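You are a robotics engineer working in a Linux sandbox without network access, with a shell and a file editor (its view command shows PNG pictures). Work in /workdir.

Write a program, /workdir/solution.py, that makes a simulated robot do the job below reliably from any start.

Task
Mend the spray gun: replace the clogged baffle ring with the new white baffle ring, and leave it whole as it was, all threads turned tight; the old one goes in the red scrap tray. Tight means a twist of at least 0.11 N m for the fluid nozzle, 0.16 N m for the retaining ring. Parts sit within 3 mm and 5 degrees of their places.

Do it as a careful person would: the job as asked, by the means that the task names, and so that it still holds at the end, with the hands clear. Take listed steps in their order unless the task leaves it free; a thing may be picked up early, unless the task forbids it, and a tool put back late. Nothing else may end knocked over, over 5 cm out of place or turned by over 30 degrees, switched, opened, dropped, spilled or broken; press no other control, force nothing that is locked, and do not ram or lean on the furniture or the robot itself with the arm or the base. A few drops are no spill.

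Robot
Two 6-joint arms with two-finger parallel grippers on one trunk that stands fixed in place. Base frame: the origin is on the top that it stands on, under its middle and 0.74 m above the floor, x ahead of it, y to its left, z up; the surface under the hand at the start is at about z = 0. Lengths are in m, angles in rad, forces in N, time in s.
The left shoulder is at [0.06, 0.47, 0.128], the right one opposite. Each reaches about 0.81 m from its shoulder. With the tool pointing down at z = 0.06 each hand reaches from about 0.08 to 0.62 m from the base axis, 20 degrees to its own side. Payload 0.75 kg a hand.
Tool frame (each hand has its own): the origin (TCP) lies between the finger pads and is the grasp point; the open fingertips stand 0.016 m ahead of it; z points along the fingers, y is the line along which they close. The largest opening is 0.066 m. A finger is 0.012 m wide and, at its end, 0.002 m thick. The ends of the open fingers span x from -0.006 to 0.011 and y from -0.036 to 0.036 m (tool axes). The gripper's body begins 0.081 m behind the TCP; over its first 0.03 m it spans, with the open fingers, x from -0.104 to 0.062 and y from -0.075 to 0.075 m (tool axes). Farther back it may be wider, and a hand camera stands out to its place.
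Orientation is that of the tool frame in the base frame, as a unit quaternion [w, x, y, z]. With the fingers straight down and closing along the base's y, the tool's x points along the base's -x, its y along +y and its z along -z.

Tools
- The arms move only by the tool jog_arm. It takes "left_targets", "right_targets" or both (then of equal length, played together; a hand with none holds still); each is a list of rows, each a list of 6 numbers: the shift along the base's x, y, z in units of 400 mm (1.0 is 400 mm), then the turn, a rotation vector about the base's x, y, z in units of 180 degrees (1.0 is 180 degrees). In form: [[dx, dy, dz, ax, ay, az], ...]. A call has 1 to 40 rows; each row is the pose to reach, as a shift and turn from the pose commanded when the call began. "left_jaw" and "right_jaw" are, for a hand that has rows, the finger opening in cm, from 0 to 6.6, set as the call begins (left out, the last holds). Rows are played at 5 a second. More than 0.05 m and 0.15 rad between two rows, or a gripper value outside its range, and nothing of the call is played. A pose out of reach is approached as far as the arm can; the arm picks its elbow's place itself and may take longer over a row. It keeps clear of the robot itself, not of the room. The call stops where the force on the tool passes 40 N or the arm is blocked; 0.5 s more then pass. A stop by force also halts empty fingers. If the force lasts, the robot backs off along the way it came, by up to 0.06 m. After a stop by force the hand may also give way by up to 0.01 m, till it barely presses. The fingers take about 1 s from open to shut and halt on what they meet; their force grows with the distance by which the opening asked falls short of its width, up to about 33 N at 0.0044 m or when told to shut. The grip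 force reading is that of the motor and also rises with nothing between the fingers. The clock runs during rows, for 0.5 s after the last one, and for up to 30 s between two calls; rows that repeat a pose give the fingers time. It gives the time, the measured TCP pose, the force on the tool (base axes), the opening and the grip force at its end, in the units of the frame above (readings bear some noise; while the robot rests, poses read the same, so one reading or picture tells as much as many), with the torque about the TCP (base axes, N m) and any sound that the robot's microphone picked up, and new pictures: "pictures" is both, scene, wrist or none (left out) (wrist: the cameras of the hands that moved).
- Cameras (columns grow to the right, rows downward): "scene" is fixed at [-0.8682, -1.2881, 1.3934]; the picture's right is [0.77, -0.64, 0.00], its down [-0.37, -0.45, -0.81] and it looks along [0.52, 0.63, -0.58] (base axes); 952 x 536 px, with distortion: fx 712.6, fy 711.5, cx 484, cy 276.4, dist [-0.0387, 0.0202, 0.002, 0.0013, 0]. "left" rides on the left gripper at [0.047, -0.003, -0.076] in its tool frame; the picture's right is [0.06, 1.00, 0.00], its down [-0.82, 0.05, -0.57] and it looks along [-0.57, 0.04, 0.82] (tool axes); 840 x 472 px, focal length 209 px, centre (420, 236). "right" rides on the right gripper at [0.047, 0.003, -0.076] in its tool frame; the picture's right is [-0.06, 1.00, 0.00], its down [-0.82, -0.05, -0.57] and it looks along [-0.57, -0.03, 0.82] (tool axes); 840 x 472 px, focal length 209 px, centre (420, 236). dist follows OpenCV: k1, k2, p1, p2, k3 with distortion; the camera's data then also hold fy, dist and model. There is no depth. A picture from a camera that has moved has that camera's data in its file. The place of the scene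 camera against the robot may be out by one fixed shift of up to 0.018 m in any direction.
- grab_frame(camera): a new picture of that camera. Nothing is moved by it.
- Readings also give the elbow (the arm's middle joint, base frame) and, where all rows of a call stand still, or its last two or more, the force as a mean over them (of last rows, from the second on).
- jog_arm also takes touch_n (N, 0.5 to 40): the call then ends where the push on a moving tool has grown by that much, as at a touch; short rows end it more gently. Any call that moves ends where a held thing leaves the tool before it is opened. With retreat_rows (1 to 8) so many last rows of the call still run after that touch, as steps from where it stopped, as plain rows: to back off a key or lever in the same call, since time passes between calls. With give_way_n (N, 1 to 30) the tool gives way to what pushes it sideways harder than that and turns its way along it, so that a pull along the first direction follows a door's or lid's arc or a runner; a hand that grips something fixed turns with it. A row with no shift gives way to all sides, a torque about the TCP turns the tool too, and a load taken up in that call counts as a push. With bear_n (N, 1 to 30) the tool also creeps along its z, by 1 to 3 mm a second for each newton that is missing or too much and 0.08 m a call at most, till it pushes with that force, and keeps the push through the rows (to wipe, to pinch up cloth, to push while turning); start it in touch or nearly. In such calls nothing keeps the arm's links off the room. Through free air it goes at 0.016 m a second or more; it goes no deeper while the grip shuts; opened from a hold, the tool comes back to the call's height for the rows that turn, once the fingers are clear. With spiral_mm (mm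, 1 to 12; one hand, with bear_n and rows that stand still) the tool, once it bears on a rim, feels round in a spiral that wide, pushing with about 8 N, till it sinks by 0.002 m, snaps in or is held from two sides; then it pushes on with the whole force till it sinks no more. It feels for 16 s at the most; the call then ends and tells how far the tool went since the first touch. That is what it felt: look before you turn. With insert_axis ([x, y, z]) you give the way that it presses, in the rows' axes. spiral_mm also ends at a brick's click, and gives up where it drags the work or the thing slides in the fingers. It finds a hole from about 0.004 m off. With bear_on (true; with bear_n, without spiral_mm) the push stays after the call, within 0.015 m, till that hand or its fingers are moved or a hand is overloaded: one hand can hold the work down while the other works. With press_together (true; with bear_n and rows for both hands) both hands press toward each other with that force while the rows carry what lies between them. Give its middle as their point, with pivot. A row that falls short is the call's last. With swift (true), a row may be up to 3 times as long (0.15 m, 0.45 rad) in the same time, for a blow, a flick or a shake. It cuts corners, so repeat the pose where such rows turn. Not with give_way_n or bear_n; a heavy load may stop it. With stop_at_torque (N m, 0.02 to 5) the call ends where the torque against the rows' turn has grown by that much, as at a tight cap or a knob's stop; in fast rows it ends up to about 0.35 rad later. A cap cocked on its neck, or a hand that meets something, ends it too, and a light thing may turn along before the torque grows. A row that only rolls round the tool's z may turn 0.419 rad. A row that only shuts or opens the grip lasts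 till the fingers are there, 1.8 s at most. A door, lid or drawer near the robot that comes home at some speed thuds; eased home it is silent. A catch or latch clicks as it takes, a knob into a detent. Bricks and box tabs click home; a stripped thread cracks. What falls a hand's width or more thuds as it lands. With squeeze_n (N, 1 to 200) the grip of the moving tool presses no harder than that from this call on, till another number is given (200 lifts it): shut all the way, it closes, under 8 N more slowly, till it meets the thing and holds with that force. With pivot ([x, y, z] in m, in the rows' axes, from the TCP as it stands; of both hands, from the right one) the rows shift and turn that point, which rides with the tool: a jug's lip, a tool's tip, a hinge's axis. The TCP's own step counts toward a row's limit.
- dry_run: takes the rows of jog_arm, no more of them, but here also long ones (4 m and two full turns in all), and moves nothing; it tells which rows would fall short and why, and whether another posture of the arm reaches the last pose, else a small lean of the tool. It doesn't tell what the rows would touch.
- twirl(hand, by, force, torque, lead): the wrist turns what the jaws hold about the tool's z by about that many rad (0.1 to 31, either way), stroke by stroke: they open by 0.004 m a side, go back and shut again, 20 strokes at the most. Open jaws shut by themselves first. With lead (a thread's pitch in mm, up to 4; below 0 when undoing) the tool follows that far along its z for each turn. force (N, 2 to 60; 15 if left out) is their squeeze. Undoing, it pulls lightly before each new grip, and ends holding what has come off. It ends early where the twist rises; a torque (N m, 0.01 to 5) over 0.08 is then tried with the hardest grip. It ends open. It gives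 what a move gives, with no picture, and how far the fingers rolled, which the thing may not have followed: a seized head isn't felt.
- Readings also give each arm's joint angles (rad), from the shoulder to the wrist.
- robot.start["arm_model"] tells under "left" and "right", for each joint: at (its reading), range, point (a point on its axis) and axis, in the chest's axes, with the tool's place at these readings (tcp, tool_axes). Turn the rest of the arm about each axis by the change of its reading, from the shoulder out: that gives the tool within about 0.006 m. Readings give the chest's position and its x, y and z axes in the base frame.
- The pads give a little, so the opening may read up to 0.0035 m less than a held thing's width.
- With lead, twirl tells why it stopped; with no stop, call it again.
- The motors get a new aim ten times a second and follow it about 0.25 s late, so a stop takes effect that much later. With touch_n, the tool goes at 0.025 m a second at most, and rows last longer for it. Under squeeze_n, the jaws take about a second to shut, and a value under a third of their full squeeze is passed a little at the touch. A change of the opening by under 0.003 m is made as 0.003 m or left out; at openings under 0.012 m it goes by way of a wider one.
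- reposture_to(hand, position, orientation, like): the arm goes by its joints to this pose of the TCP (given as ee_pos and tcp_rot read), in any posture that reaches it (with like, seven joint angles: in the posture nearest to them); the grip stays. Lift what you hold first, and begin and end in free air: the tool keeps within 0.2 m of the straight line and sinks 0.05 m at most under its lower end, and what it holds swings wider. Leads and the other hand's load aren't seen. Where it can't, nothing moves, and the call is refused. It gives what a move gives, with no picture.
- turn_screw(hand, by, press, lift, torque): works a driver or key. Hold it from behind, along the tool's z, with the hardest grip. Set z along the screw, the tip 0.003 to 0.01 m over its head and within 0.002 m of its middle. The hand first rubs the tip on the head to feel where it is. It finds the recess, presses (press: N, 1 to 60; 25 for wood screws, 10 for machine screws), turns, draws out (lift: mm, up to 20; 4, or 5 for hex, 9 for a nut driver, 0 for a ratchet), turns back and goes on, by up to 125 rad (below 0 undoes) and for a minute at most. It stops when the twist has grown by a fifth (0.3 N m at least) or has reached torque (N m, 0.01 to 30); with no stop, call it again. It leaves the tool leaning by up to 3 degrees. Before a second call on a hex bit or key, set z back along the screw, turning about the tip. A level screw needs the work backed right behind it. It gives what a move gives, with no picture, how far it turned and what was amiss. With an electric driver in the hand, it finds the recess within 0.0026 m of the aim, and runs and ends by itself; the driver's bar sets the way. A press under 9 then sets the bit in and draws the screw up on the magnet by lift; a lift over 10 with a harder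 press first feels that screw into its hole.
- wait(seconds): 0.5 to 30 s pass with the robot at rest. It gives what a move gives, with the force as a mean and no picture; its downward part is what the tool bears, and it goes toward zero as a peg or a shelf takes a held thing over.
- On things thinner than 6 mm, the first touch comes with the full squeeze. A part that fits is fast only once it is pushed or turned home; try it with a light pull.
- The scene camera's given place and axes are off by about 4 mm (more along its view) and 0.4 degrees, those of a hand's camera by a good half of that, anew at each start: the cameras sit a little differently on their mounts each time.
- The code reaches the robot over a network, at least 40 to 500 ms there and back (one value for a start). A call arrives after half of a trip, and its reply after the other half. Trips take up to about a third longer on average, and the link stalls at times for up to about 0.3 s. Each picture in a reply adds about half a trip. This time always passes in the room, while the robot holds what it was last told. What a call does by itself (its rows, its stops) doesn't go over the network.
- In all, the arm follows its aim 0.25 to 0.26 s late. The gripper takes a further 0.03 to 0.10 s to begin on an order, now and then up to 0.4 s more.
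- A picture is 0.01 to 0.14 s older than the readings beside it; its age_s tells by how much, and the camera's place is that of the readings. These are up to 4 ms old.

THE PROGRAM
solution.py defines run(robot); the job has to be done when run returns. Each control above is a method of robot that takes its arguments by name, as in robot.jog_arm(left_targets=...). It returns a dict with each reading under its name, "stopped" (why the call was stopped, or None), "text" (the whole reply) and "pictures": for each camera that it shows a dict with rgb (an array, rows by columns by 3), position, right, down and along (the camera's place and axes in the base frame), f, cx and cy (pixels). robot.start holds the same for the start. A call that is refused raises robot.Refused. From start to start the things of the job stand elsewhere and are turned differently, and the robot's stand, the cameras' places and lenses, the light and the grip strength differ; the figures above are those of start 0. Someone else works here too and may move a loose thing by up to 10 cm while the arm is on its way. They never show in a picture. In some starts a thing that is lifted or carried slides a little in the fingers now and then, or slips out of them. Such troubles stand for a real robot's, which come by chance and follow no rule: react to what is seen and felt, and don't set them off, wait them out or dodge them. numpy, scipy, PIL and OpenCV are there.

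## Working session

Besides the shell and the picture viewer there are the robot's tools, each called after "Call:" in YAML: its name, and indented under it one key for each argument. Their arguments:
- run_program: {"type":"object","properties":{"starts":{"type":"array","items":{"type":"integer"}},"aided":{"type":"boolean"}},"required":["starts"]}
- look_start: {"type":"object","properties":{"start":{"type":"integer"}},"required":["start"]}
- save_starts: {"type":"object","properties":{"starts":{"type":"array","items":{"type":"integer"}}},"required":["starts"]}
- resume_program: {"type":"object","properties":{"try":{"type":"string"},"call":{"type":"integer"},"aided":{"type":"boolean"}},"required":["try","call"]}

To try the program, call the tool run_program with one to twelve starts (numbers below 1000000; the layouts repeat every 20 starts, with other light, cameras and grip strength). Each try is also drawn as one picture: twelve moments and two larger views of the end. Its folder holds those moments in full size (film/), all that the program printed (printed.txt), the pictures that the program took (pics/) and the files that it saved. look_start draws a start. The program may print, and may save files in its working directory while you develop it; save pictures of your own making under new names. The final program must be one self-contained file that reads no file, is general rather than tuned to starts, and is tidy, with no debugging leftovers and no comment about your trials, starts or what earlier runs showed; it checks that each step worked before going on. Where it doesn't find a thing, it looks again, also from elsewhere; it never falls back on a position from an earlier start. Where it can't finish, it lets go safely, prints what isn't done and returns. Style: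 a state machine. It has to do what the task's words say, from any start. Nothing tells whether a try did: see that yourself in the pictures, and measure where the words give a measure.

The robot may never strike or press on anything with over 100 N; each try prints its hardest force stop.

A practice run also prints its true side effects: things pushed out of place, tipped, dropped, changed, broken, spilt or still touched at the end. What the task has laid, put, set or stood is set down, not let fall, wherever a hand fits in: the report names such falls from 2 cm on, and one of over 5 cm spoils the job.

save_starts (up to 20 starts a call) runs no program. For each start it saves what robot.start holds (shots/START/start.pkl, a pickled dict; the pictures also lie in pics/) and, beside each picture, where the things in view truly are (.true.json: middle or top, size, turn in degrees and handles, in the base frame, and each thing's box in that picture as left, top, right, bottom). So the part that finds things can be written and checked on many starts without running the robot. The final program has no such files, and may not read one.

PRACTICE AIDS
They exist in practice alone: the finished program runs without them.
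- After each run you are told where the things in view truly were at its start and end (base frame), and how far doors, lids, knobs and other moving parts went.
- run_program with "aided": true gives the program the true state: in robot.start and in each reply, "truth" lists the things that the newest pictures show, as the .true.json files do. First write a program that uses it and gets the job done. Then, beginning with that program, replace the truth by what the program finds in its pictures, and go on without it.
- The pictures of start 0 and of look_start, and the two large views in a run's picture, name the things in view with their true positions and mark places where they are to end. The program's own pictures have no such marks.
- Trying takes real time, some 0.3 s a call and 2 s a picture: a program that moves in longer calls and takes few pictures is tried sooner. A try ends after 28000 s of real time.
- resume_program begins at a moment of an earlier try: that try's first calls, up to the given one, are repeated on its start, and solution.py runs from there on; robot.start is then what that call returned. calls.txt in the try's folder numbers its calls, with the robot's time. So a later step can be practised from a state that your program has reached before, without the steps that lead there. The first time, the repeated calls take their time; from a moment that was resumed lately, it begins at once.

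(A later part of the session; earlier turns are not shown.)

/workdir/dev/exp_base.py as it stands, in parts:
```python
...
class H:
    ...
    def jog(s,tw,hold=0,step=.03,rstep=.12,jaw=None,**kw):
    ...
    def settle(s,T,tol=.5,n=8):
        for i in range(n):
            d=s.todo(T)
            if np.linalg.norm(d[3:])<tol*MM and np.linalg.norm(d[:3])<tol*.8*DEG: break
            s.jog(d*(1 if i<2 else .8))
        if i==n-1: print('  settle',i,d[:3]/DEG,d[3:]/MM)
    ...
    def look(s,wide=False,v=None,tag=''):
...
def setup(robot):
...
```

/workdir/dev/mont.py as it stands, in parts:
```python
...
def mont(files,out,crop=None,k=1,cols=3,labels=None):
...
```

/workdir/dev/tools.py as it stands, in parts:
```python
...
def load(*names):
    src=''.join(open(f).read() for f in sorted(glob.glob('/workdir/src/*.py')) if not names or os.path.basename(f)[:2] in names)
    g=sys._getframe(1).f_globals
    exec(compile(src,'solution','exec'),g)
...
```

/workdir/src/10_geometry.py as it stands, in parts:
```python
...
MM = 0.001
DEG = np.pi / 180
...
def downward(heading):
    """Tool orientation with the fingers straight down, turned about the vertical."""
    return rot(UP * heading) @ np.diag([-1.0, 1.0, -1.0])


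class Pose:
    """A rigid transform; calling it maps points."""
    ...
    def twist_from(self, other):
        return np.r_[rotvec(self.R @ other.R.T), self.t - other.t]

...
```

```bash
cd /workdir; cat src/20_vision.py src/30_models.py
```

```text
# ------------------------------------------------------------------ vision

class View:
    """A hand camera's picture, with maps of how much each pixel looks like each material."""

    TABLE = (-0.05, -0.12)      # log(red / green), log(blue / green) of the bench top

    def __init__(self, picture):
        self.rgb = np.asarray(picture['rgb'])
        self.focal = np.array([picture['f'], picture.get('fy', picture['f'])])
        self.centre = np.array([picture['cx'], picture['cy']]) - 0.5
        if 'dist' in picture:
            matrix = np.array([[self.focal[0], 0, self.centre[0]], [0, self.focal[1], self.centre[1]], [0, 0, 1]])
            self.rgb = cv2.undistort(self.rgb, matrix, np.asarray(picture['dist'], float))
        self.size = np.array(self.rgb.shape[1::-1])
        image = cv2.GaussianBlur(self.rgb.astype(np.float32), (0, 0), 0.6)
        red, blue = self.chroma(image)
        bench = ((abs(red - self.TABLE[0]) < 0.075) & (abs(blue - self.TABLE[1]) < 0.1)
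                 & (image[..., 1] > 60) & (image[..., 1] < 235))
        if bench.mean() > 0.03:
            cast = [self.TABLE[0] - np.median(red[bench]), 0, self.TABLE[1] - np.median(blue[bench])]
            image *= np.exp(cast).astype(np.float32)
        self.image = image
        self.red, self.blue = self.chroma(image)
        self.maps = {}
        self.fingers = np.zeros(self.rgb.shape[:2], np.uint8)

    @staticmethod
    def chroma(image):
        logs = np.log(image + 8)
        return logs[..., 0] - logs[..., 1], logs[..., 2] - logs[..., 1]

    def material(self, name):
        if name not in self.maps:
            red, blue, light = self.red, self.blue, self.image.max(axis=2)
            self.maps[name] = {
                'vice': lambda: ramp(blue, -0.02, 0.2) * ramp(red, -0.75, -0.45),
                'ring': lambda: ramp(-red, 0.25, 0.5) * ramp(blue, -0.15, 0.05),
                'brass': lambda: ramp(-blue, 0.25, 0.6) * ramp(red, -0.25, -0.05) * ramp(-blue - 1.5 * red, -0.1, 0.15),
                'wood': lambda: ramp(red - blue, 0.15, 0.42) * ramp(-red, -0.5, -0.35),
                'orange': lambda: ramp(red, 0.15, 0.45) * ramp(-blue, 0.05, 0.2),
                'red': lambda: ramp(red, 0.15, 0.5) * ramp(blue + 0.5 * red, -0.1, 0.1),
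                'white': lambda: ramp(blue, -0.27, -0.12) * ramp(-abs(red), -0.2, -0.1) * ramp(light, 110, 170),
                'dark': lambda: ramp(-light, -110, -60),
            }[name]().astype(np.float32)
        return self.maps[name]

    def project(self, points):
        """Pixels of points in the camera frame."""
        return points[..., :2] / np.maximum(points[..., 2:], 1e-3) * self.focal + self.centre

    def on_level(self, camera, pixels, z):
        """Where the rays through the pixels meet the height z, and whether they go down to it."""
        pixels = np.atleast_2d(pixels)
        rays = np.c_[(pixels - self.centre) / self.focal, np.ones(len(pixels))] @ camera.R.T
        return camera.t + rays * ((z - camera.t[2]) / np.minimum(rays[:, 2:], -1e-3)), rays[:, 2] < -0.1

    @staticmethod
    def sample(image, pixels):
        pixels = pixels.astype(np.float32)
        return cv2.remap(image, pixels[..., 0], pixels[..., 1], cv2.INTER_LINEAR, borderMode=cv2.BORDER_REPLICATE)

    def mask_fingers(self, mount, gap):
        for side in (-1, 1):
            a, b, c, d = self.project(mount.inv()(Finger(side, gap).corners))
            far = [[self.centre[0] + side * 2000, a[1] - 25], a + [0, -12]]
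            outline = np.array(far + [a, b, c, c + 4 * (d - c), [self.centre[0] + side * 2000, 2000]])
            cv2.fillPoly(self.fingers, [outline.astype(np.int32)], 1)
        self.fingers = cv2.dilate(self.fingers, np.ones((5, 5), np.uint8))

    def find_edges(self, pixels, normals, colour, reach):
        """Along each outward normal: how far off the material ends, and how surely (0 to 1)."""
        steps = np.arange(-reach - 4, reach + 4.01, 0.5)
        lines = pixels[:, None] + steps[:, None] * normals[:, None]
        sideways = (normals[:, ::-1] * [-1, 1])[:, None]
        share, shade = (sum(self.sample(image, lines + k * sideways) for k in (-1, 0, 1)) / 3
                        for image in (self.material(colour), self.image))
        inner = np.arange(8, len(steps) - 8)
        drop = sum(share[:, inner - k] - share[:, inner + k] for k in (2, 3, 4)) / 3
        best = np.argmax(drop - 0.25 * (steps[inner] / reach) ** 2, axis=1)
        rows, window = np.arange(len(pixels)), np.arange(-5, 6)
        shade = shade[rows[:, None], inner[best][:, None] + window]
        step = shade[:, 1:3].mean(axis=1) - shade[:, -3:-1].mean(axis=1)
        slope = np.einsum('nkc,nc->nk', shade[:, :-2] - shade[:, 2:], unit(step))
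        slope = np.maximum(slope - 0.4 * slope.max(axis=1, keepdims=True), 0) + 1e-9
        offsets = steps[inner[best]] + 0.5 * (slope @ window[1:-1]) / slope.sum(axis=1)
        return offsets, ramp(drop[rows, best], 0.2, 0.6) * ramp(np.linalg.norm(step, axis=1), 8, 35)

    def outlines(self, camera, bodies):
        """The outline points in sight, as (body, colour, points, pixels, outward normals)."""
        pieces = []
        for body in bodies:
            eye = body.pose.inv()(camera.t)
            for solid in body.solids:
                if solid.colour:
                    points, tangents, inside = solid.outline(eye)
                    pieces.append((body, solid, body.pose(points), tangents @ body.pose.R.T, body.pose(inside)))
        if not pieces:
            return []
        points, tangents, inside = (np.vstack([piece[k] for piece in pieces]) for k in (2, 3, 4))
        owner = np.repeat(np.arange(len(pieces)), [len(piece[2]) for piece in pieces])
        to_camera = camera.inv()
        pixels = self.project(to_camera(points))
        normals = unit(self.project(to_camera(points + 1e-4 * tangents)) - pixels)[:, ::-1] * [-1, 1]
        normals *= np.sign(((pixels - self.project(to_camera(inside))) * normals).sum(axis=1))[:, None]
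        seen = ((to_camera(points)[:, 2] > 0.02) & (pixels > 4).all(axis=1) & (pixels < self.size - 5).all(axis=1)
                & (abs((unit(points - camera.t) * tangents).sum(axis=1)) < 0.97))
        seen[seen] = self.fingers[tuple(np.round(pixels[seen]).astype(int).T[::-1])] == 0
        for body in bodies:
            local = body.pose.inv()
            eye, others = local(camera.t), local(points)
            for solid in body.solids:
                own = np.array([piece[0] is body and piece[1] is solid for piece in pieces])[owner]
                seen &= own | ~solid.hides(eye, others)
        chosen = [seen & (owner == k) for k in range(len(pieces))]
        return [(piece[0], piece[1].colour, points[c], pixels[c], normals[c])
                for piece, c in zip(pieces, chosen) if c.any()]

    def best_shift(self, camera, bodies, reach):
        """The shift in pixels that best lays the bodies' outlines on their materials' borders."""
        steps = np.arange(-reach, reach + 1, 2.0)
        shifts = np.stack(np.meshgrid(steps, steps), axis=-1).reshape(-1, 2)
        score, count = np.zeros(len(shifts)), 1
        for _, colour, _, pixels, normals in self.outlines(camera, bodies):
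            inside, outside = (self.sample(self.material(colour), shifts[:, None] + pixels + k * normals)
                               for k in (-3, 3))
            score, count = score + (inside - outside).sum(axis=1), count + len(pixels)
        return shifts[np.argmax(score / count - 0.05 * (shifts ** 2).sum(axis=1) / reach ** 2)]

    def fit(self, tool, mount, tool_slack, bodies, reaches, start=None):
        """Lay the bodies' outlines on the picture's edges by moving the tool and the bodies within
        their slack. Returns the tool's pose; updates each body's pose and support."""
        slacks = np.concatenate([tool_slack] + [body.slack for body in bodies])
        priors = [tool] + [body.pose for body in bodies]
        tool = start or tool
        for reach in reaches:
            camera = tool @ mount
            hessian, gradient = np.eye(len(slacks)), np.zeros(len(slacks))
            for body in bodies:
                body.support = body.edges = 0.0
            for body, colour, points, pixels, normals in self.outlines(camera, bodies):
                offsets, trust = self.find_edges(pixels, normals, colour, reach)
                body.support += (trust * (abs(offsets) < 1.2)).sum()
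                body.edges += len(offsets)
                depth = camera.inv()(points)[:, 2:]
                pull = np.c_[normals * self.focal, -((pixels - self.centre) * normals).sum(axis=1)] / depth @ camera.R.T
                jacobian = np.zeros((len(points), len(slacks)))
                jacobian[:, :6] = -np.c_[np.cross(points - tool.t, pull), pull]
                column = 6 * (1 + bodies.index(body))
                jacobian[:, column:column + 6] = np.c_[np.cross(points - body.pose.t, pull), pull]
                jacobian *= slacks
                spread = max(0.5, reach / 3)
                weights = trust / (spread ** 2 + offsets ** 2)
                hessian += jacobian.T @ (jacobian * weights[:, None])
                gradient += jacobian.T @ (weights * offsets)
            poses = [tool] + [body.pose for body in bodies]
            drift = np.concatenate([pose.twist_from(prior) for pose, prior in zip(poses, priors)])
            step = np.linalg.solve(hessian, gradient - drift / np.maximum(slacks, 1e-6) * (slacks > 0)) * slacks
            tool = tool.nudged(step[:6])
            for body, twist in zip(bodies, step[6:].reshape(-1, 6)):
                body.pose = body.pose.nudged(twist)
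        return tool

    def blobs(self, camera, colour, z, least=12):
        """The patches of a material, largest first, as points at the height z."""
        mask = ((self.material(colour) > 0.6) & (self.fingers == 0)).astype(np.uint8)
        count, labels, stats, _ = cv2.connectedComponentsWithStats(cv2.morphologyEx(mask, cv2.MORPH_OPEN, np.ones((2, 2))))
        found = []
        for label in sorted(range(1, count), key=lambda k: -stats[k, cv2.CC_STAT_AREA])[:20]:
            if stats[label, cv2.CC_STAT_AREA] >= least:
                points, below = self.on_level(camera, np.argwhere(labels == label)[:, ::-1], z)
                if below.all():
                    found.append(points)
        return found


# ------------------------------------------------------------------ things
# The gun's frame stands on the bench under the spray axis, with x away from the grip.
# A part's frame is at the middle of its underside.

VICE = [Box((-120, 40), (-50, 50), (0, 10), 'vice', 3),
        Box((-114, -52), (15, 39), (8, 82), 'vice', 4), Box((-114, -52), (-15, -39), (8, 82), 'vice', 4),
        Box((-113, -53), (11, 15), (60, 87), 'orange'), Box((-113, -53), (-11, -15), (60, 87), 'orange'),
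        Box((-135, 0), (-11, 11), (60, 90)), Box((-90, 0), (-8, 8), (100, 112)), Box((0, 40), (-10, 10), (40, 115)),
        Box((-112, -52), (-66, -58), (45, 55)), Drum(14, (12, 140))]
BOARD = [Box((-110, 110), (-60, 60), (0, 8), 'wood', spacing=8)]
HEAD = [Drum(23.3, (137, 161), 'ring', 'top sides'), Drum(13.3, (161, 179.4), 'brass', 'top'),
        Box((8, 15), (-4, 4), (180, 191)), Box((-8, -15), (-4, 4), (180, 191))]
MOUNTS = {'right': Pose(rot([-0.4683, -0.4975, 1.5752]), [0.0479, 0.003, -0.076]),
          'left': Pose(rot([-0.4903, -0.4607, 1.4596]), [0.0479, -0.003, -0.076])}
```

```bash
cd /workdir; cat dev/harness.py dev/exp_base.py dev/mk.sh dev/state.sh dev/last.sh dev/tools.py dev/mont.py dev/e6.py; ls runs/007_start9 runs/007_start9/pics
```

```text
import pickle as _pickle
class Recorder:
    def __init__(s, robot):
        s._r = robot; s.Refused = robot.Refused; s.start = robot.start; s.log = []; s.n = 0; s.note = {}
        s._keep('start', {}, robot.start)
    def _keep(s, name, kw, rep):
        d = {k: v for k, v in rep.items() if k != 'pictures'}
        d['pictures'] = {c: {k: v for k, v in p.items() if k != 'rgb'} for c, p in (rep.get('pictures') or {}).items()}
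        for c, p in (rep.get('pictures') or {}).items():
            d['pictures'][c]['sum'] = int(np.asarray(p['rgb'])[::7, ::7].sum())
        d['call'] = name; d['args'] = kw; d['n'] = s.n
        s.log.append(d)
    def __getattr__(s, name):
        f = getattr(s._r, name)
        def g(**kw):
            rep = f(**kw); s.n += 1; s._keep(name, kw, rep); return rep
        return g
    def save(s):
        _pickle.dump(s.log, open('log.pkl', 'wb'))

np.set_printoptions(precision=2,suppress=True,linewidth=200)
class H:
    def __init__(s,robot,side,state=None):
        s.r=robot;s.side=side;s.rep=robot.start;s.err=np.zeros(6);s.mount=MOUNTS[side];s.bodies=[];s.fits=[];s.held=None;s.cmd=Pose(downward(0),s.read.t)
    def g(s,k): return s.rep[s.side+'_'+k]
    @property
    def read(s):
        q=list(s.g('tcp_rot'));return Pose(Rotation.from_quat(q[1:]+q[:1]).as_matrix(),s.g('ee_pos'))
    @property
    def tool(s): return s.read.nudged(s.err)
    def jog(s,tw,hold=0,step=.03,rstep=.12,jaw=None,**kw):
        r0=s.read;tw=np.array(tw,float);n=max(1,int(np.ceil(max(np.linalg.norm(tw[3:])/step,np.linalg.norm(tw[:3])/rstep))))
        rows=[[float(x) for x in np.r_[tw[3:]/.4,tw[:3]/np.pi]*min(i,n)/n] for i in range(1,n+1+hold)]
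        if jaw is not None: kw[s.side+'_jaw']=jaw
        s.rep=s.r.jog_arm(**{s.side+'_targets':rows},**kw)
        st=s.rep['stopped'] or ''
        if 'measured one' in st: s.cmd=s.read
        elif st:
            a=tw[:3];done=s.read.twist_from(r0)[:3]@unit(a) if np.linalg.norm(a)>.05 else 0
            s.cmd=Pose(rot(unit(a)*done)@s.cmd.R,s.read.t)
        else: s.cmd=s.cmd.nudged(tw)
        return s.rep
    def roll(s,a,dz=0,rstep=.3,**kw): return s.jog(np.r_[s.cmd.R[:,2]*a,0,0,dz],rstep=rstep,**kw)
    def q(s,t=''):
        d=s.cmd.twist_from(s.read);print(t,s.r.n,'read',s.read.t/MM,'q',s.g('joint angles'),'cmd-read',d[:3]/DEG,d[3:]/MM,'F',s.g('wrist_force'),s.g('wrist_torque'),s.rep['stopped'])
    def todo(s,T): return Pose(rot(s.err[:3]).T@T.R,T.t-s.err[3:]).twist_from(s.read)
    def move(s,T,**kw): return s.jog(s.todo(T),**kw)
    def settle(s,T,tol=.5,n=8):
        for i in range(n):
            d=s.todo(T)
            if np.linalg.norm(d[3:])<tol*MM and np.linalg.norm(d[:3])<tol*.8*DEG: break
            s.jog(d*(1 if i<2 else .8))
        if i==n-1: print('  settle',i,d[:3]/DEG,d[3:]/MM)
    def view(s):
        rep=s.r.grab_frame(camera=s.side);
        if s.side+'_ee_pos' in rep: s.rep=rep
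        v=View(rep['pictures'][s.side]);v.mask_fingers(s.mount,s.g('finger_gap'));return v
    def calib(s,v):
        gap=s.g('finger_gap');v.fingers[:]=0
        f=Body([Finger(1,gap),Finger(-1,gap)],Pose())
        s.mount=v.fit(MOUNTS[s.side],Pose(),slack(.15,.15,2,3),[f],[14,12,8,4,2,2]);v.mask_fingers(s.mount,gap)
    def look(s,wide=False,v=None,tag=''):
        v=v or s.view();T=s.tool;M=s.mount;st=None
        B=list(s.bodies)
        if s.held is not None: B.append(Body(s.held,T))
        if wide:
            cam=T@M;sh=v.best_shift(cam,B,40)
            r=swing(unit(cam.R@np.r_[(sh+[0,-100])/v.focal,1]),unit(cam.R@np.r_[np.array([0,-100])/v.focal,1]))
            st=Pose(r@cam.R,cam.t)@M.inv()
        W=v.fit(T,M,slack(4,4,10,10) if wide else slack(1,1,3,3),B,[16,12,10,8,6,4,3,2,2] if wide else [8,6,4,3,2,2],st)
        s.err=W.twist_from(s.read)
        if tag!='q': print('look',tag,s.r.n,'at',W.t/MM,'err',s.err[:3]/DEG,s.err[3:]/MM,[(int(b.support),int(b.edges)) for b in s.bodies])
        s.r.log[-1]['fit']=(W.R,W.t,M.R,M.t,[(b.pose.R,b.pose.t) for b in s.bodies]);s.r.log[-1]['tag']=tag
        return v
    def show(s,t=''):
        l=s.rep;T=s.tool
        print(t,s.r.n,'t',l['time'],T.t/MM,rotvec(T.R@downward(0).T)/DEG,'F',s.g('wrist_force'),'T',s.g('wrist_torque'),'gap',s.g('finger_gap'),s.g('grasp_force'),l['stopped'])
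        keys=('time','left_','right_','chest','left j','right j')
        x=[ln for ln in l['text'].split('\n') if not ln.startswith(keys)]
        if x: print('    >>',x)
    def tr(s,*names):
        for t in s.r.log[-1].get('truth',[]):
            if any(n in t['name'] for n in names): print('    TRUE',t['name'],t.get('centre'),t.get('yaw'),t.get('tilt'),t.get('foot_top_z'))
    def mark(s,name):
        print('MARK',name,s.r.n);_pickle.dump(dict(err=s.err,mount=(s.mount.R,s.mount.t),cmd=(s.cmd.R,s.cmd.t),poses=[(b.pose.R,b.pose.t) for b in s.bodies]),open(f'mark_{name}.pkl','wb'))
def restore(robot,head):
    st=_pickle.loads(STATE);h=H(robot,'right');h.err=st['err'];h.mount=Pose(*st['mount']);h.cmd=Pose(*st['cmd'])
    h.bodies=[Body(VICE+head,Pose(*st['poses'][0])),Body(BOARD,Pose(*st['poses'][1]),slack(0,.4,.5))]
    if 'right_ee_pos' not in h.rep: h.rep=robot.wait(seconds=.5)
    return h,h.bodies[0].pose
def setup(robot):
    tr={t['name']:t for t in robot.start['truth']}
    L=H(robot,'left');L.move(Pose(downward(0),[.25,.42,.3]))
    h=H(robot,'right');h.rep=L.rep
    g=tr['retaining ring'];b=tr['gun parts board']
    h.bodies=[Body(VICE+HEAD,Pose.upright(*g['centre'][:2],0,g['yaw']*DEG)),Body(BOARD,Pose.upright(*b['centre'][:2],0,b['yaw']*DEG),slack(0,.4,.5))]
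    G=h.bodies[0].pose
    h.move(Pose(downward(0),G([0,0,.27])));v=h.view();h.calib(v);h.look(True,v)
    return h,G
def run(robot):
    r=Recorder(robot)
    try: experiment(r)
    finally: r.save()
#!/bin/bash
cd /workdir; cat src/10* src/20* src/30* dev/harness.py dev/exp_base.py "$@" > solution.py; python3 -m py_compile solution.py
#!/bin/bash
python3 -c "print('STATE='+repr(open('$1','rb').read()))" > /workdir/dev/state.py
#!/bin/bash
cd /workdir; ls -d runs/* | tail -${1:-1}
import sys,pickle,json,glob,os
sys.path.insert(0,'/workdir/dev')
from mont import mont
import numpy as np
np.set_printoptions(precision=2,suppress=True,linewidth=200)
def load(*names):
    src=''.join(open(f).read() for f in sorted(glob.glob('/workdir/src/*.py')) if not names or os.path.basename(f)[:2] in names)
    g=sys._getframe(1).f_globals
    exec(compile(src,'solution','exec'),g)
def draw(view,camera,bodies,crop=(200,0,650,300),k=3,reach=2):
    import cv2
    im=cv2.resize(view.rgb,None,fx=k,fy=k,interpolation=cv2.INTER_CUBIC)
    for body,colour,points,uv,n in view.outlines(camera,bodies):
        off,w=view.find_edges(uv,n,colour,reach)
        for i in range(len(uv)):
            a=(uv[i]+.5)*k-.5;t=np.array([-n[i,1],n[i,0]])*3
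            cv2.line(im,tuple(((a-t)*16).astype(int)),tuple(((a+t)*16).astype(int)),(255,0,255) if w[i]>.2 else (255,255,0),1,cv2.LINE_AA,4)
            if w[i]>.2: cv2.circle(im,tuple(((a+off[i]*n[i]*k)*16).astype(int)),18,(0,255,0),-1,cv2.LINE_AA,4)
    return im[crop[1]*k:crop[3]*k,crop[0]*k:crop[2]*k]
def truth(s):
    things={}
    for c in ['scene','left','right']:
        for x in json.load(open(f'/workdir/shots/{s}/pics/000_{c}.true.json'))['things']:
            if 'size' in x: things[x['name']]=x
    return things
import sys
from PIL import Image, ImageDraw
def mont(files,out,crop=None,k=1,cols=3,labels=None):
    ims=[]
    for i,f in enumerate(files):
        im=Image.open(f).convert('RGB') if isinstance(f,str) else Image.fromarray(f)
        if crop: im=im.crop(crop)
        im=im.resize((int(im.size[0]*k),int(im.size[1]*k)),Image.BICUBIC)
        ImageDraw.Draw(im).text((3,3),str(labels[i]) if labels else (f.split('/')[-1] if isinstance(f,str) else str(i)),fill=(255,255,0))
        ims.append(im)
    w=max(i.size[0] for i in ims);h=max(i.size[1] for i in ims)
    W=Image.new('RGB',(w*min(cols,len(ims)),h*((len(ims)+cols-1)//cols)))
    for i,im in enumerate(ims): W.paste(im,(w*(i%cols),h*(i//cols)))
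    W.save(out)
def experiment(r):
    h,G=setup(r)
    at=lambda z,a=0:Pose(downward(a*DEG),G([0,0,z*MM]))
    h.settle(at(215),1);h.look(True,tag='q')
    h.move(at(170),step=.015);h.look(tag='q');h.settle(at(158));h.look(tag='q');h.settle(at(158));h.look()
    h.roll(60*DEG)
    for i in range(8):
        h.jog(np.zeros(6),jaw=0,squeeze_n=25)
        h.roll(-270*DEG,dz=1.2*MM,rstep=.3)
        z0=h.read.t[2]
        h.jog([0,0,0,0,0,6*MM],step=.002);h.look(tag='q');print(i,'rise',(h.read.t[2]-z0)/MM,h.g('wrist_force'));h.tr('retain')
        if h.read.t[2]-z0>3.5*MM and i>1: break
        h.jog([0,0,0,0,0,-6*MM],step=.002)
        h.jog(np.zeros(6),jaw=5.8);h.roll(270*DEG,rstep=.4)
    h.mark('loose')
    h.bodies[0].solids=VICE;h.held=[Drum(23.3,(-10,20))]
    for i in range(5):
        h.jog([0,0,0,0,0,10*MM],step=.004);h.look(tag='lift');h.tr('retain','cap')
    h.roll(210*DEG);h.look(tag='up');h.mark('up')
runs/007_start9:
calls.txt
film
film.png
log.pkl
mark_loose.pkl
mark_up.pkl
pics
printed.txt
solution.py

runs/007_start9/pics:
000_left.json
000_left.png
000_right.json
000_right.png
000_scene.json
000_scene.png
003_right.json
003_right.png
007_right.json
007_right.png
009_right.json
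009_right.png
019_right.json
019_right.png
029_right.json
029_right.png
036_right.json
036_right.png
045_right.json
045_right.png
054_right.json
054_right.png
063_right.json
063_right.png
072_right.json
072_right.png
074_right.json
074_right.png
076_right.json
076_right.png
078_right.json
078_right.png
081_right.json
081_right.png
083_right.json
083_right.png
085_right.json
085_right.png
```

```bash
cd /workdir; cat runs/007_start9/printed.txt | tail -50; python3 -c "
import sys;sys.path.insert(0,'dev')
from mont import mont
mont([f'runs/007_start9/pics/{n:03d}_right.png' for n in [7,19,63,72,74,76,78,81,83]],'v/a.png',crop=(270,20,570,300),k=2,cols=3)"
```

```text
look  3 at [207.09 -22.07 268.6 ] err [-0.4  -1.08  1.37] [-1.21  2.63 -1.5 ] [(87, 127), (84, 86)]
  settle 7 [ 0.06  0.09 -0.15] [ 0.02 -0.88  1.72]
  settle 7 [0.16 0.1  0.12] [ 0.68  0.46 -0.48]
look  26 at [209.2  -21.8  158.76] err [-0.6  -1.14  2.06] [ 0.6   1.8  -4.14] [(67, 115), (49, 50)]
0 rise 0.7000000000000062 [-4.3, -13.3, -19.5]
    TRUE retaining ring [0.209, -0.023, 0.151] -173.0 0 [0.139, 0.163]
1 rise 1.2000000000000066 [-5.5, -13.4, -19.0]
    TRUE retaining ring [0.208, -0.024, 0.152] 98.0 0 [0.14, 0.164]
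2 rise 0.5000000000000004 [-4.7, -12.6, -16.2]
    TRUE retaining ring [0.208, -0.025, 0.153] 7.0 0 [0.141, 0.165]
3 rise -0.10000000000001674 [-3.5, -13.6, -13.2]
    TRUE retaining ring [0.209, -0.028, 0.154] -89.0 0 [0.142, 0.166]
4 rise 5.099999999999993 [0.2, -7.0, -9.4]
    TRUE retaining ring [0.211, -0.028, 0.164] 171.0 1 [0.151, 0.176]
MARK loose 59
look lift 61 at [222.46 -18.   187.8 ] err [-1.71  0.07  3.3 ] [ 1.06  9.3  -1.9 ] [(20, 82), (30, 30)]
    TRUE brass air cap [0.214, -0.03, 0.186] -10.0 13 [0.163, 0.21]
    TRUE retaining ring [0.214, -0.03, 0.175] 170.0 1 [0.162, 0.187]
look lift 63 at [217.73 -18.38 199.06] err [-1.65  0.05  3.15] [ 0.93  9.32 -0.94] [(21, 84), (33, 33)]
    TRUE brass air cap [0.209, -0.03, 0.196] -10.0 12 [0.173, 0.219]
    TRUE retaining ring [0.21, -0.03, 0.185] 171.0 1 [0.172, 0.197]
look lift 65 at [212.57 -15.79 211.21] err [-1.78  0.64  3.3 ] [ 2.87  9.61 -1.29] [(22, 84), (35, 36)]
    TRUE brass air cap [0.204, -0.028, 0.198] -11.0 8 [0.176, 0.219]
    TRUE retaining ring [0.203, -0.028, 0.197] 172.0 1 [0.185, 0.21]
look lift 67 at [212.94 -14.47 219.44] err [-1.98  0.87  3.35] [ 3.44 10.53 -2.26] [(24, 84), (37, 38)]
    TRUE brass air cap [0.202, -0.03, 0.195] -12.0 17 [0.171, 0.22]
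    TRUE retaining ring [0.202, -0.028, 0.206] 172.0 1 [0.194, 0.219]
look lift 69 at [213.02 -14.31 230.48] err [-1.92  1.11  3.28] [ 4.42 10.79 -1.52] [(22, 87), (41, 41)]
    TRUE brass air cap [0.202, -0.031, 0.195] -12.0 19 [0.17, 0.22]
    TRUE retaining ring [0.201, -0.028, 0.217] 172.0 1 [0.204, 0.229]
look up 71 at [211.2  -15.41 229.24] err [-0.79  0.42  3.23] [ 1.1   7.09 -2.36] [(20, 83), (65, 69)]
MARK up 71
```

View /workdir/v/a.png

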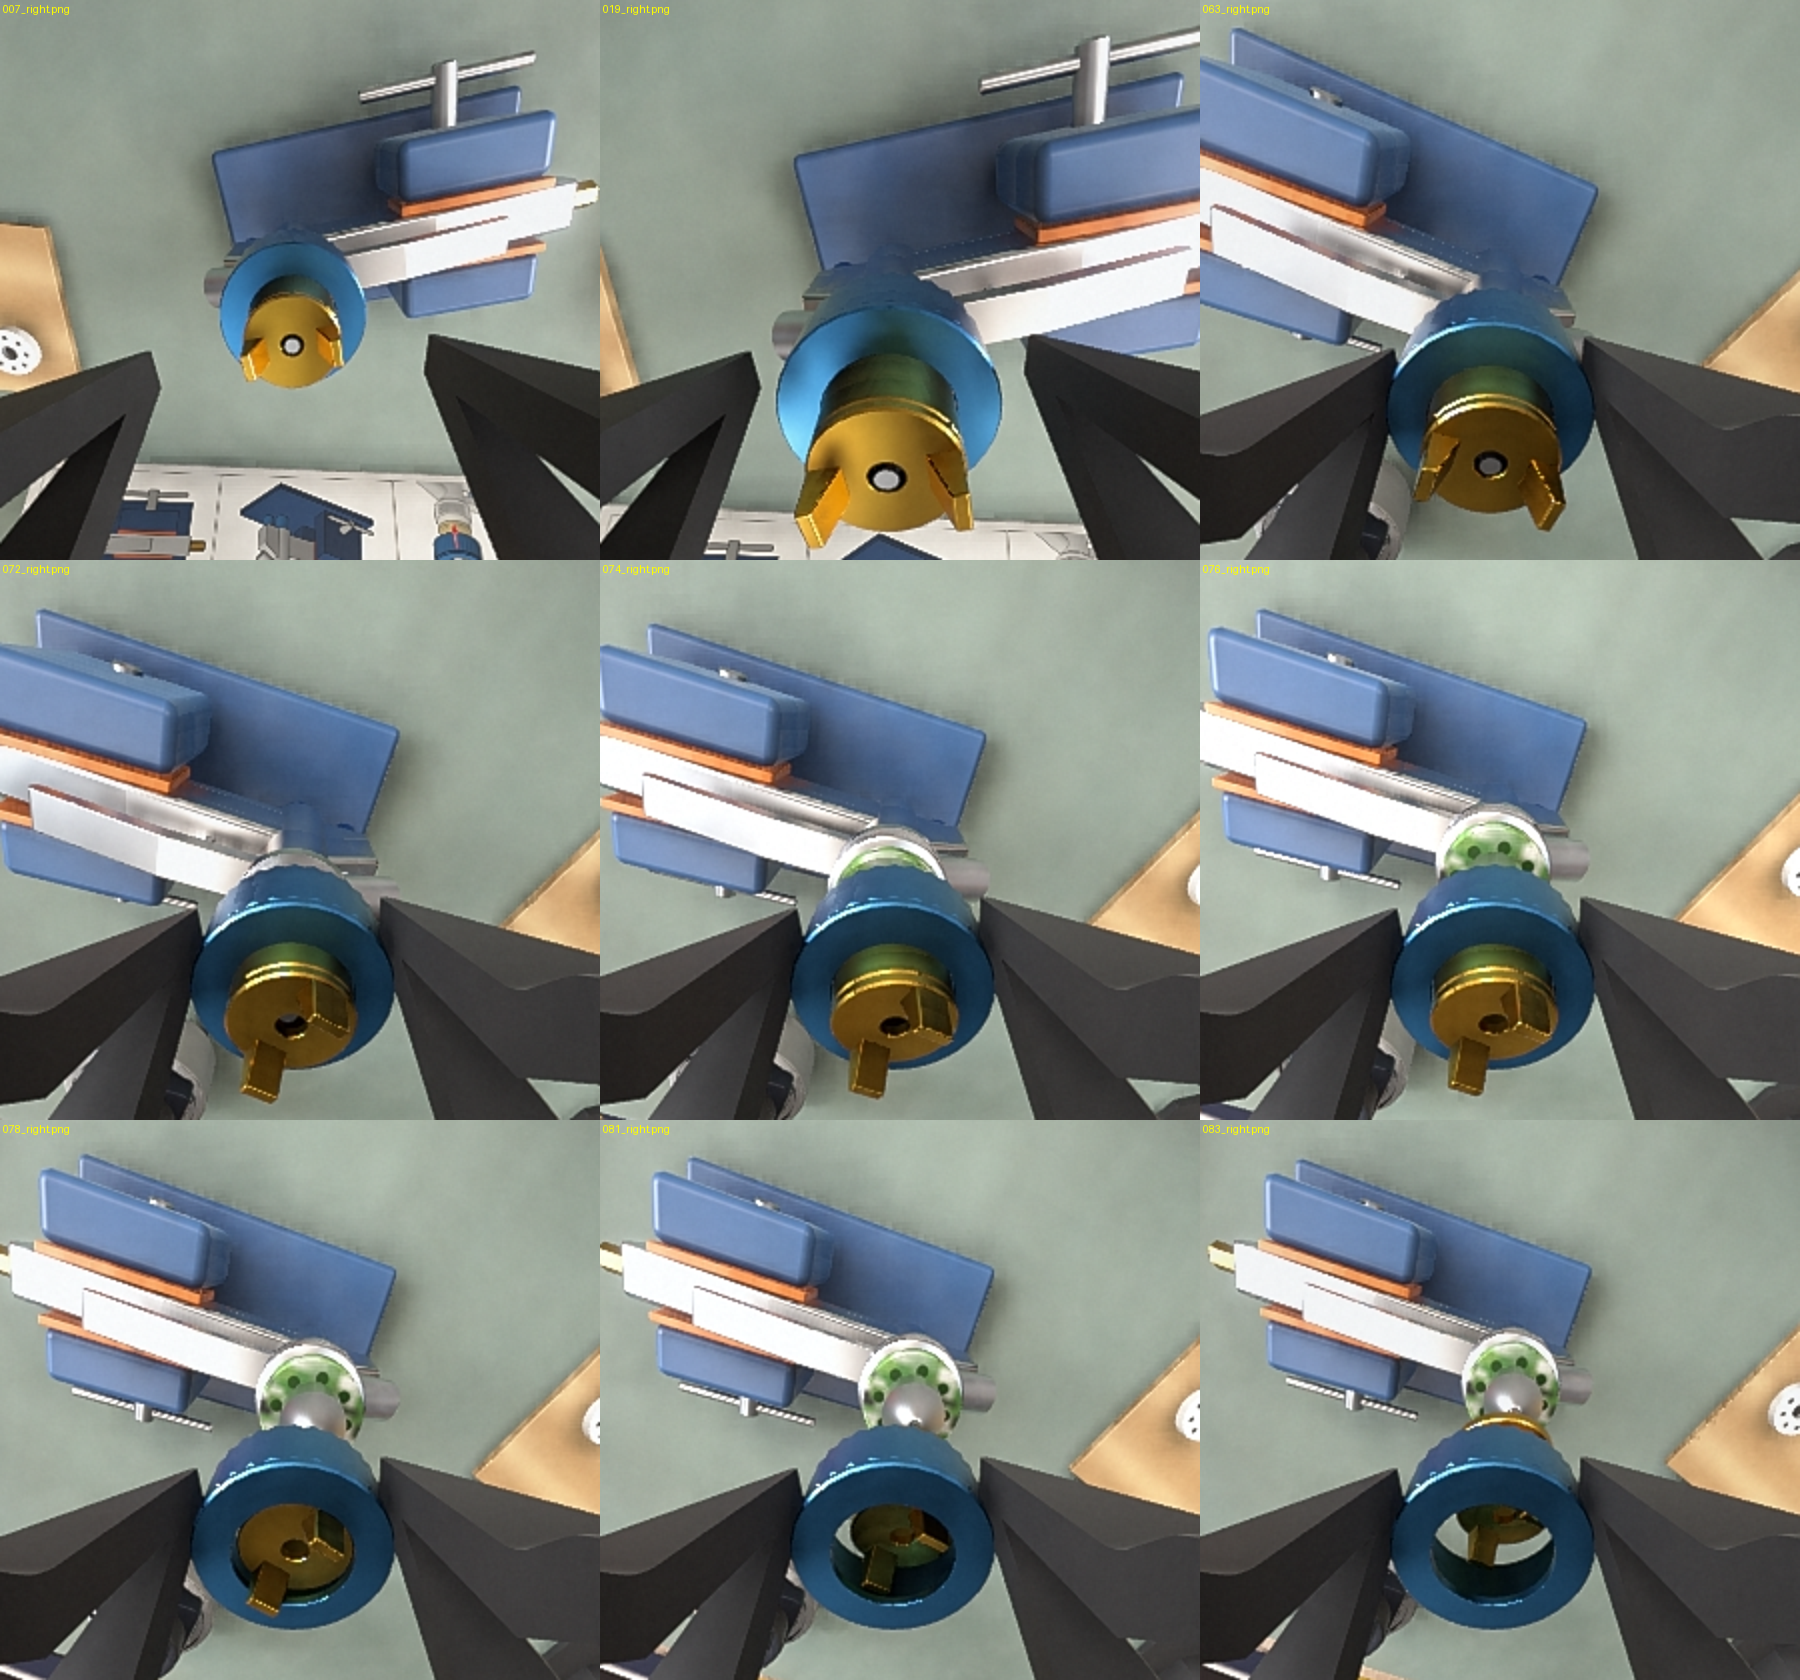

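View /workdir/runs/007_start9/film.png

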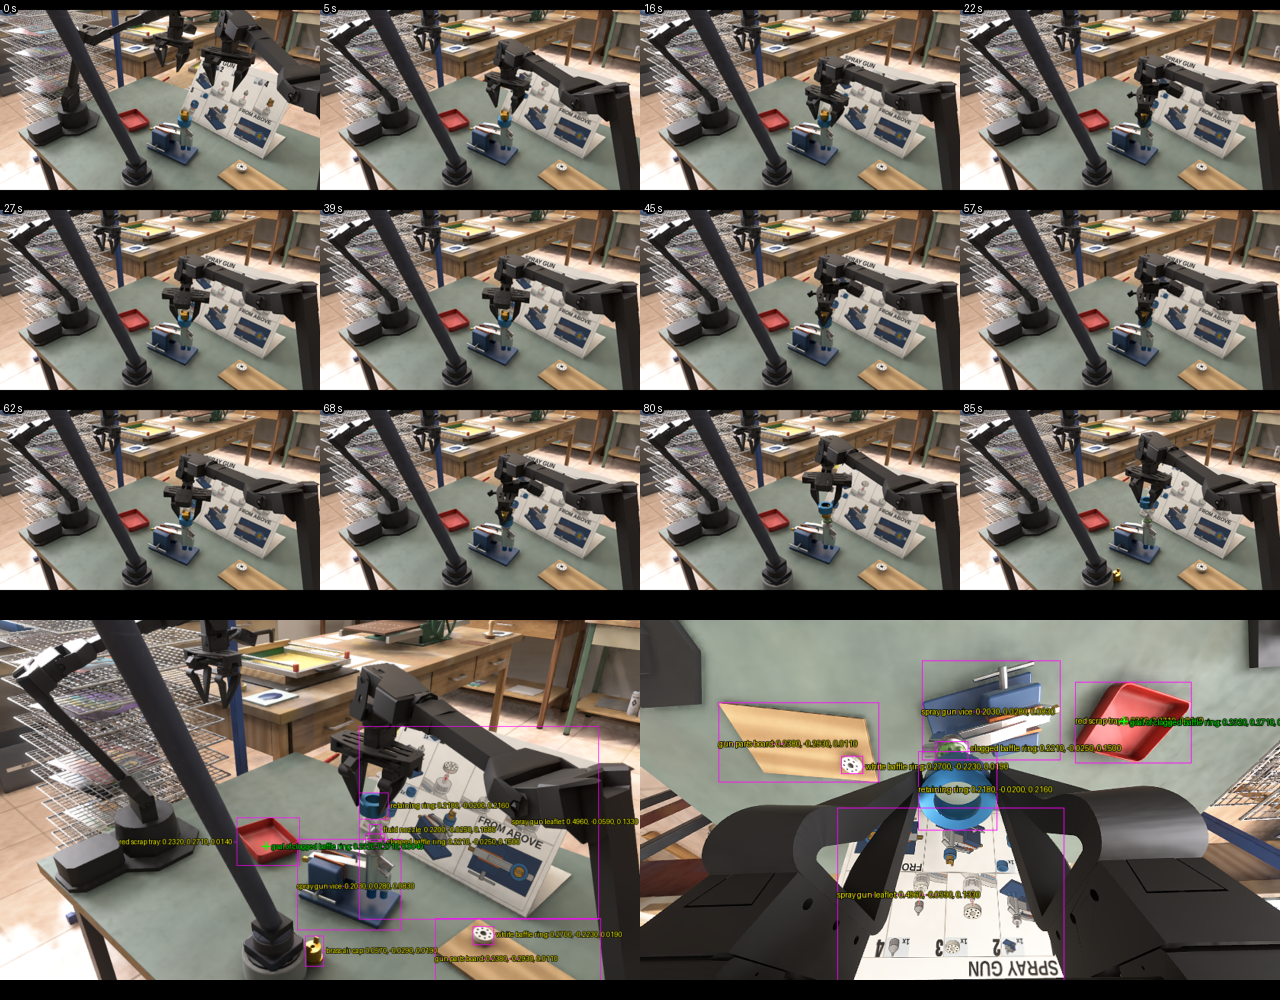

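```bash
cd /workdir; cat dev/kin.py; python3 - <<'E'
import pickle,numpy as np
np.set_printoptions(precision=4,suppress=True,linewidth=200)
L=pickle.load(open('runs/007_start9/log.pkl','rb'))
print(L[0].keys());print(L[0]['arm_model']['right']);print(L[5]['text']);print({k:v for k,v in L[5].items() if k not in('text','truth')})
E
```

```text
class Arm:
    def __init__(s,start,side):
        m=start['arm_model'][side];k=[0,1,3,4,5,6];s.k=k
        s.at=np.array(m['at'])[k];s.pt=np.array(m['point'])[k]+start['chest position'];s.ax=unit(np.array(m['axis'],float)[k])
        u,_,v=np.linalg.svd(np.array(m['tool_axes']).T);s.home=Pose(u@v,np.array(m['tcp'])+start['chest position'])
    def fk(s,q):
        P=Pose();A=[];O=[]
        for d,p,a in zip(q-s.at,s.pt,s.ax):
            A.append(P.R@a);O.append(P(p));R=rot(a*d);P=P@Pose(R,p-R@p)
        T=P@s.home;A=np.array(A)
        return T,np.c_[A,np.cross(A,T.t-np.array(O))].T
    def ik(s,T,q):
        for i in range(6):
            P,J=s.fk(q);q=q+np.linalg.solve(J,T.twist_from(P))
        return q
def readpose(d,h):
    q=list(d[h+'_tcp_rot']);return Pose(Rotation.from_quat(q[1:]+q[:1]).as_matrix(),d[h+'_ee_pos'])
dict_keys(['stopped', 'text', 'time', 'left_ee_pos', 'left_tcp_rot', 'left_wrist_force', 'left_wrist_torque', 'left_finger_gap', 'left_grasp_force', 'left_joint angles', 'left_elbow', 'right_ee_pos', 'right_tcp_rot', 'right_wrist_force', 'right_wrist_torque', 'right_finger_gap', 'right_grasp_force', 'right_joint angles', 'right_elbow', 'chest position', 'chest axes', 'truth', 'arm_model', 'pictures', 'call', 'args', 'n'])
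{'at': [1.04388, 0.20595, 0.0, 1.04475, 0.00227, 1.90625, 1.03899], 'range': [[-3.05433, 3.05433], [-1.81514, 1.22173], [0.0, 0.0], [0.03491, 3.10669], [-3.05433, 3.05433], [-1.8326, 2.19911], [-3.05433, 3.05433]], 'point': [[0.06, -0.47, -0.048], [0.06, -0.47, 0.0], [0.06, -0.47, 0.0], [0.1202, -0.3666, 0.2815], [0.2157, -0.2025, 0.3444], [0.2634, -0.1205, 0.3759], [0.2624, -0.1217, 0.2712]], 'axis': [[0.0, 0.0, 1.0], [-0.8643, 0.5029, 0.0], [0.0, 0.0, 0.0], [-0.8643, 0.5029, 0.0], [0.4774, 0.8204, 0.3146], [-0.8647, 0.5023, 0.0022], [-0.0096, -0.0122, -0.9999]], 'slides': [False, False, False, False, False, False, False], 'tcp': [0.2615, -0.1229, 0.1762], 'tool_axes': [[-1.0, -0.0047, 0.0089], [-0.0049, 0.9999, -0.0122], [-0.0088, -0.0122, -0.9999]]}
time: 6.2
left_ee_pos: [0.2488, 0.4212, 0.3049]
left_tcp_rot: [0.001, 0.0, 1.0, -0.004]
left_wrist_force: [4.7, -2.2, 4.0]
left_wrist_torque: [0.02, -0.24, 0.05]
left_finger_gap: 0.0661
left_grasp_force: 0.0
left_joint angles: [0.244, -0.506, 0.0, 1.787, 0.009, 1.857, 0.246]
left_elbow: [-0.0301, 0.4929, 0.4191]
right_ee_pos: [0.2103, -0.0233, 0.2164]
right_tcp_rot: [-0.01, 0.014, 1.0, 0.005]
right_wrist_force: [5.8, 18.7, 5.9]
right_wrist_torque: [-0.25, -0.05, 0.01]
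right_finger_gap: 0.0661
right_grasp_force: 0.0
right_joint angles: [1.237, 0.403, 0.0, 1.049, 0.023, 1.684, 1.267]
right_elbow: [0.116, -0.3069, 0.3812]
right joints allow a turn about the tool's z of: [1.745, -4.189]
chest position: [-0.0, -0.0, 0.1281]
chest axes: [[1.0, 0.0, 0.0], [0.0, 1.0, 0.0], [0.0, 0.0, 1.0]]
{'stopped': None, 'time': 6.2, 'left_ee_pos': [0.2488, 0.4212, 0.3049], 'left_tcp_rot': [0.001, 0.0, 1.0, -0.004], 'left_wrist_force': [4.7, -2.2, 4.0], 'left_wrist_torque': [0.02, -0.24, 0.05], 'left_finger_gap': 0.0661, 'left_grasp_force': 0.0, 'left_joint angles': [0.244, -0.506, 0.0, 1.787, 0.009, 1.857, 0.246], 'left_elbow': [-0.0301, 0.4929, 0.4191], 'right_ee_pos': [0.2103, -0.0233, 0.2164], 'right_tcp_rot': [-0.01, 0.014, 1.0, 0.005], 'right_wrist_force': [5.8, 18.7, 5.9], 'right_wrist_torque': [-0.25, -0.05, 0.01], 'right_finger_gap': 0.0661, 'right_grasp_force': 0.0, 'right_joint angles': [1.237, 0.403, 0.0, 1.049, 0.023, 1.684, 1.267], 'right_elbow': [0.116, -0.3069, 0.3812], "right joints allow a turn about the tool's z of": [1.745, -4.189], 'chest position': [-0.0, -0.0, 0.1281], 'chest axes': [[1.0, 0.0, 0.0], [0.0, 1.0, 0.0], [0.0, 0.0, 1.0]], 'pictures': {}, 'call': 'jog_arm', 'args': {'right_targets': [[-0.00398134101486293, -0.009830362358145238, 0.019005973171881824, 0.007308401739225339, -0.00044041001678037583, -0.0006935682602122156]]}, 'n': 5}
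```

```bash
cd /workdir; cat > dev/e7.py <<'E'
def experiment(r):
    h,G=setup(r)
    at=lambda z,a=0:Pose(downward(a*DEG),G([0,0,z*MM]))
    h.settle(at(225),1);h.look(True,tag='q')
    rng=np.random.default_rng(1);c0=h.cmd
    for i in range(110):
        s=[.3,1,3][i//10%3] if i<90 else 1
        tw=np.r_[rng.normal(size=3)*.5*DEG,rng.normal(size=3)*2*MM]*s+.3*c0.twist_from(h.cmd)
        h.jog(tw,hold=0 if i<90 else 4)
        if i%2==0: h.look(tag='q')
    for z in [30,-30,30,-30]:
        for k in range(5): h.jog([0,0,0,0,0,z/5*MM],step=.003);h.look(tag='q')
    for k in range(3): r.wait(seconds=5)
E
dev/mk.sh dev/e7.py
```

```text
(no output)
```

Call:
run_program:
  starts: [9,14]
  aided: true

```text
start 9: the program ran to its end; ended at 159 s after 214 calls; force stops 0; side effects: none; picture: runs/008_start9/film.png
truly, at the start (base frame, m): spray gun vice middle [0.196, 0.033, 0.083], turned -83.0 degrees; white baffle ring middle [0.27, -0.223, 0.019], turned -99.0 degrees; brass air cap middle [0.21, -0.021, 0.173], turned -83.0 degrees; fluid nozzle middle [0.21, -0.021, 0.167], turned -83.0 degrees; retaining ring middle [0.21, -0.021, 0.149], turned -83.0 degrees; red scrap tray inside top [0.232, 0.271, 0.004], turned -106.0 degrees; spray gun leaflet middle [0.496, -0.059, 0.133], turned -97.0 degrees; gun parts board middle [0.238, -0.293, 0.011], turned -99.0 degrees; red scrap tray middle [0.232, 0.271, 0.014], turned -106.0 degrees
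truly, at the end (base frame, m): spray gun vice middle [0.196, 0.033, 0.083], turned -83.0 degrees; white baffle ring middle [0.27, -0.223, 0.019], turned -99.0 degrees; brass air cap middle [0.21, -0.021, 0.173], turned -83.0 degrees; fluid nozzle middle [0.21, -0.021, 0.167], turned -83.0 degrees; retaining ring middle [0.21, -0.021, 0.149], turned -83.0 degrees; red scrap tray inside top [0.232, 0.271, 0.004], turned -106.0 degrees; spray gun leaflet middle [0.496, -0.059, 0.133], turned -97.0 degrees; red scrap tray middle [0.232, 0.271, 0.014], turned -106.0 degrees; gun parts board middle [0.238, -0.293, 0.011], turned -99.0 degrees
look  3 at [206.52 -21.83 268.25] err [-0.33 -1.12  1.47] [-1.08  2.77 -1.55] [(86, 128), (82, 84)]

start 14: the program ran to its end; ended at 208 s after 216 calls; force stops 0; side effects: none; picture: runs/008_start14/film.png
truly, at the start (base frame, m): spray gun vice middle [0.229, -0.06, 0.083], turned -53.0 degrees; white baffle ring middle [0.32, -0.22, 0.019], turned -90.0 degrees; brass air cap middle [0.267, -0.1, 0.173], turned -53.0 degrees; fluid nozzle middle [0.267, -0.1, 0.167], turned -53.0 degrees; retaining ring middle [0.267, -0.1, 0.149], turned -53.0 degrees; red scrap tray inside top [0.279, 0.224, 0.004], turned -83.0 degrees; spray gun leaflet middle [0.517, -0.115, 0.133], turned -79.0 degrees; gun parts board middle [0.3, -0.295, 0.011], turned -90.0 degrees; red scrap tray middle [0.279, 0.224, 0.014], turned -83.0 degrees
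truly, at the end (base frame, m): spray gun vice middle [0.229, -0.06, 0.083], turned -53.0 degrees; white baffle ring middle [0.32, -0.22, 0.019], turned -90.0 degrees; brass air cap middle [0.267, -0.1, 0.173], turned -53.0 degrees; fluid nozzle middle [0.267, -0.1, 0.167], turned -53.0 degrees; retaining ring middle [0.267, -0.1, 0.149], turned -53.0 degrees; red scrap tray inside top [0.279, 0.224, 0.004], turned -83.0 degrees; spray gun leaflet middle [0.517, -0.115, 0.133], turned -79.0 degrees; gun parts board middle [0.3, -0.295, 0.011], turned -90.0 degrees; red scrap tray middle [0.279, 0.224, 0.014], turned -83.0 degrees
look  3 at [ 264.09 -105.02  271.46] err [ 0.01  1.49 -5.88] [-0.11 -2.82  1.06] [(85, 126), (66, 66)]
```

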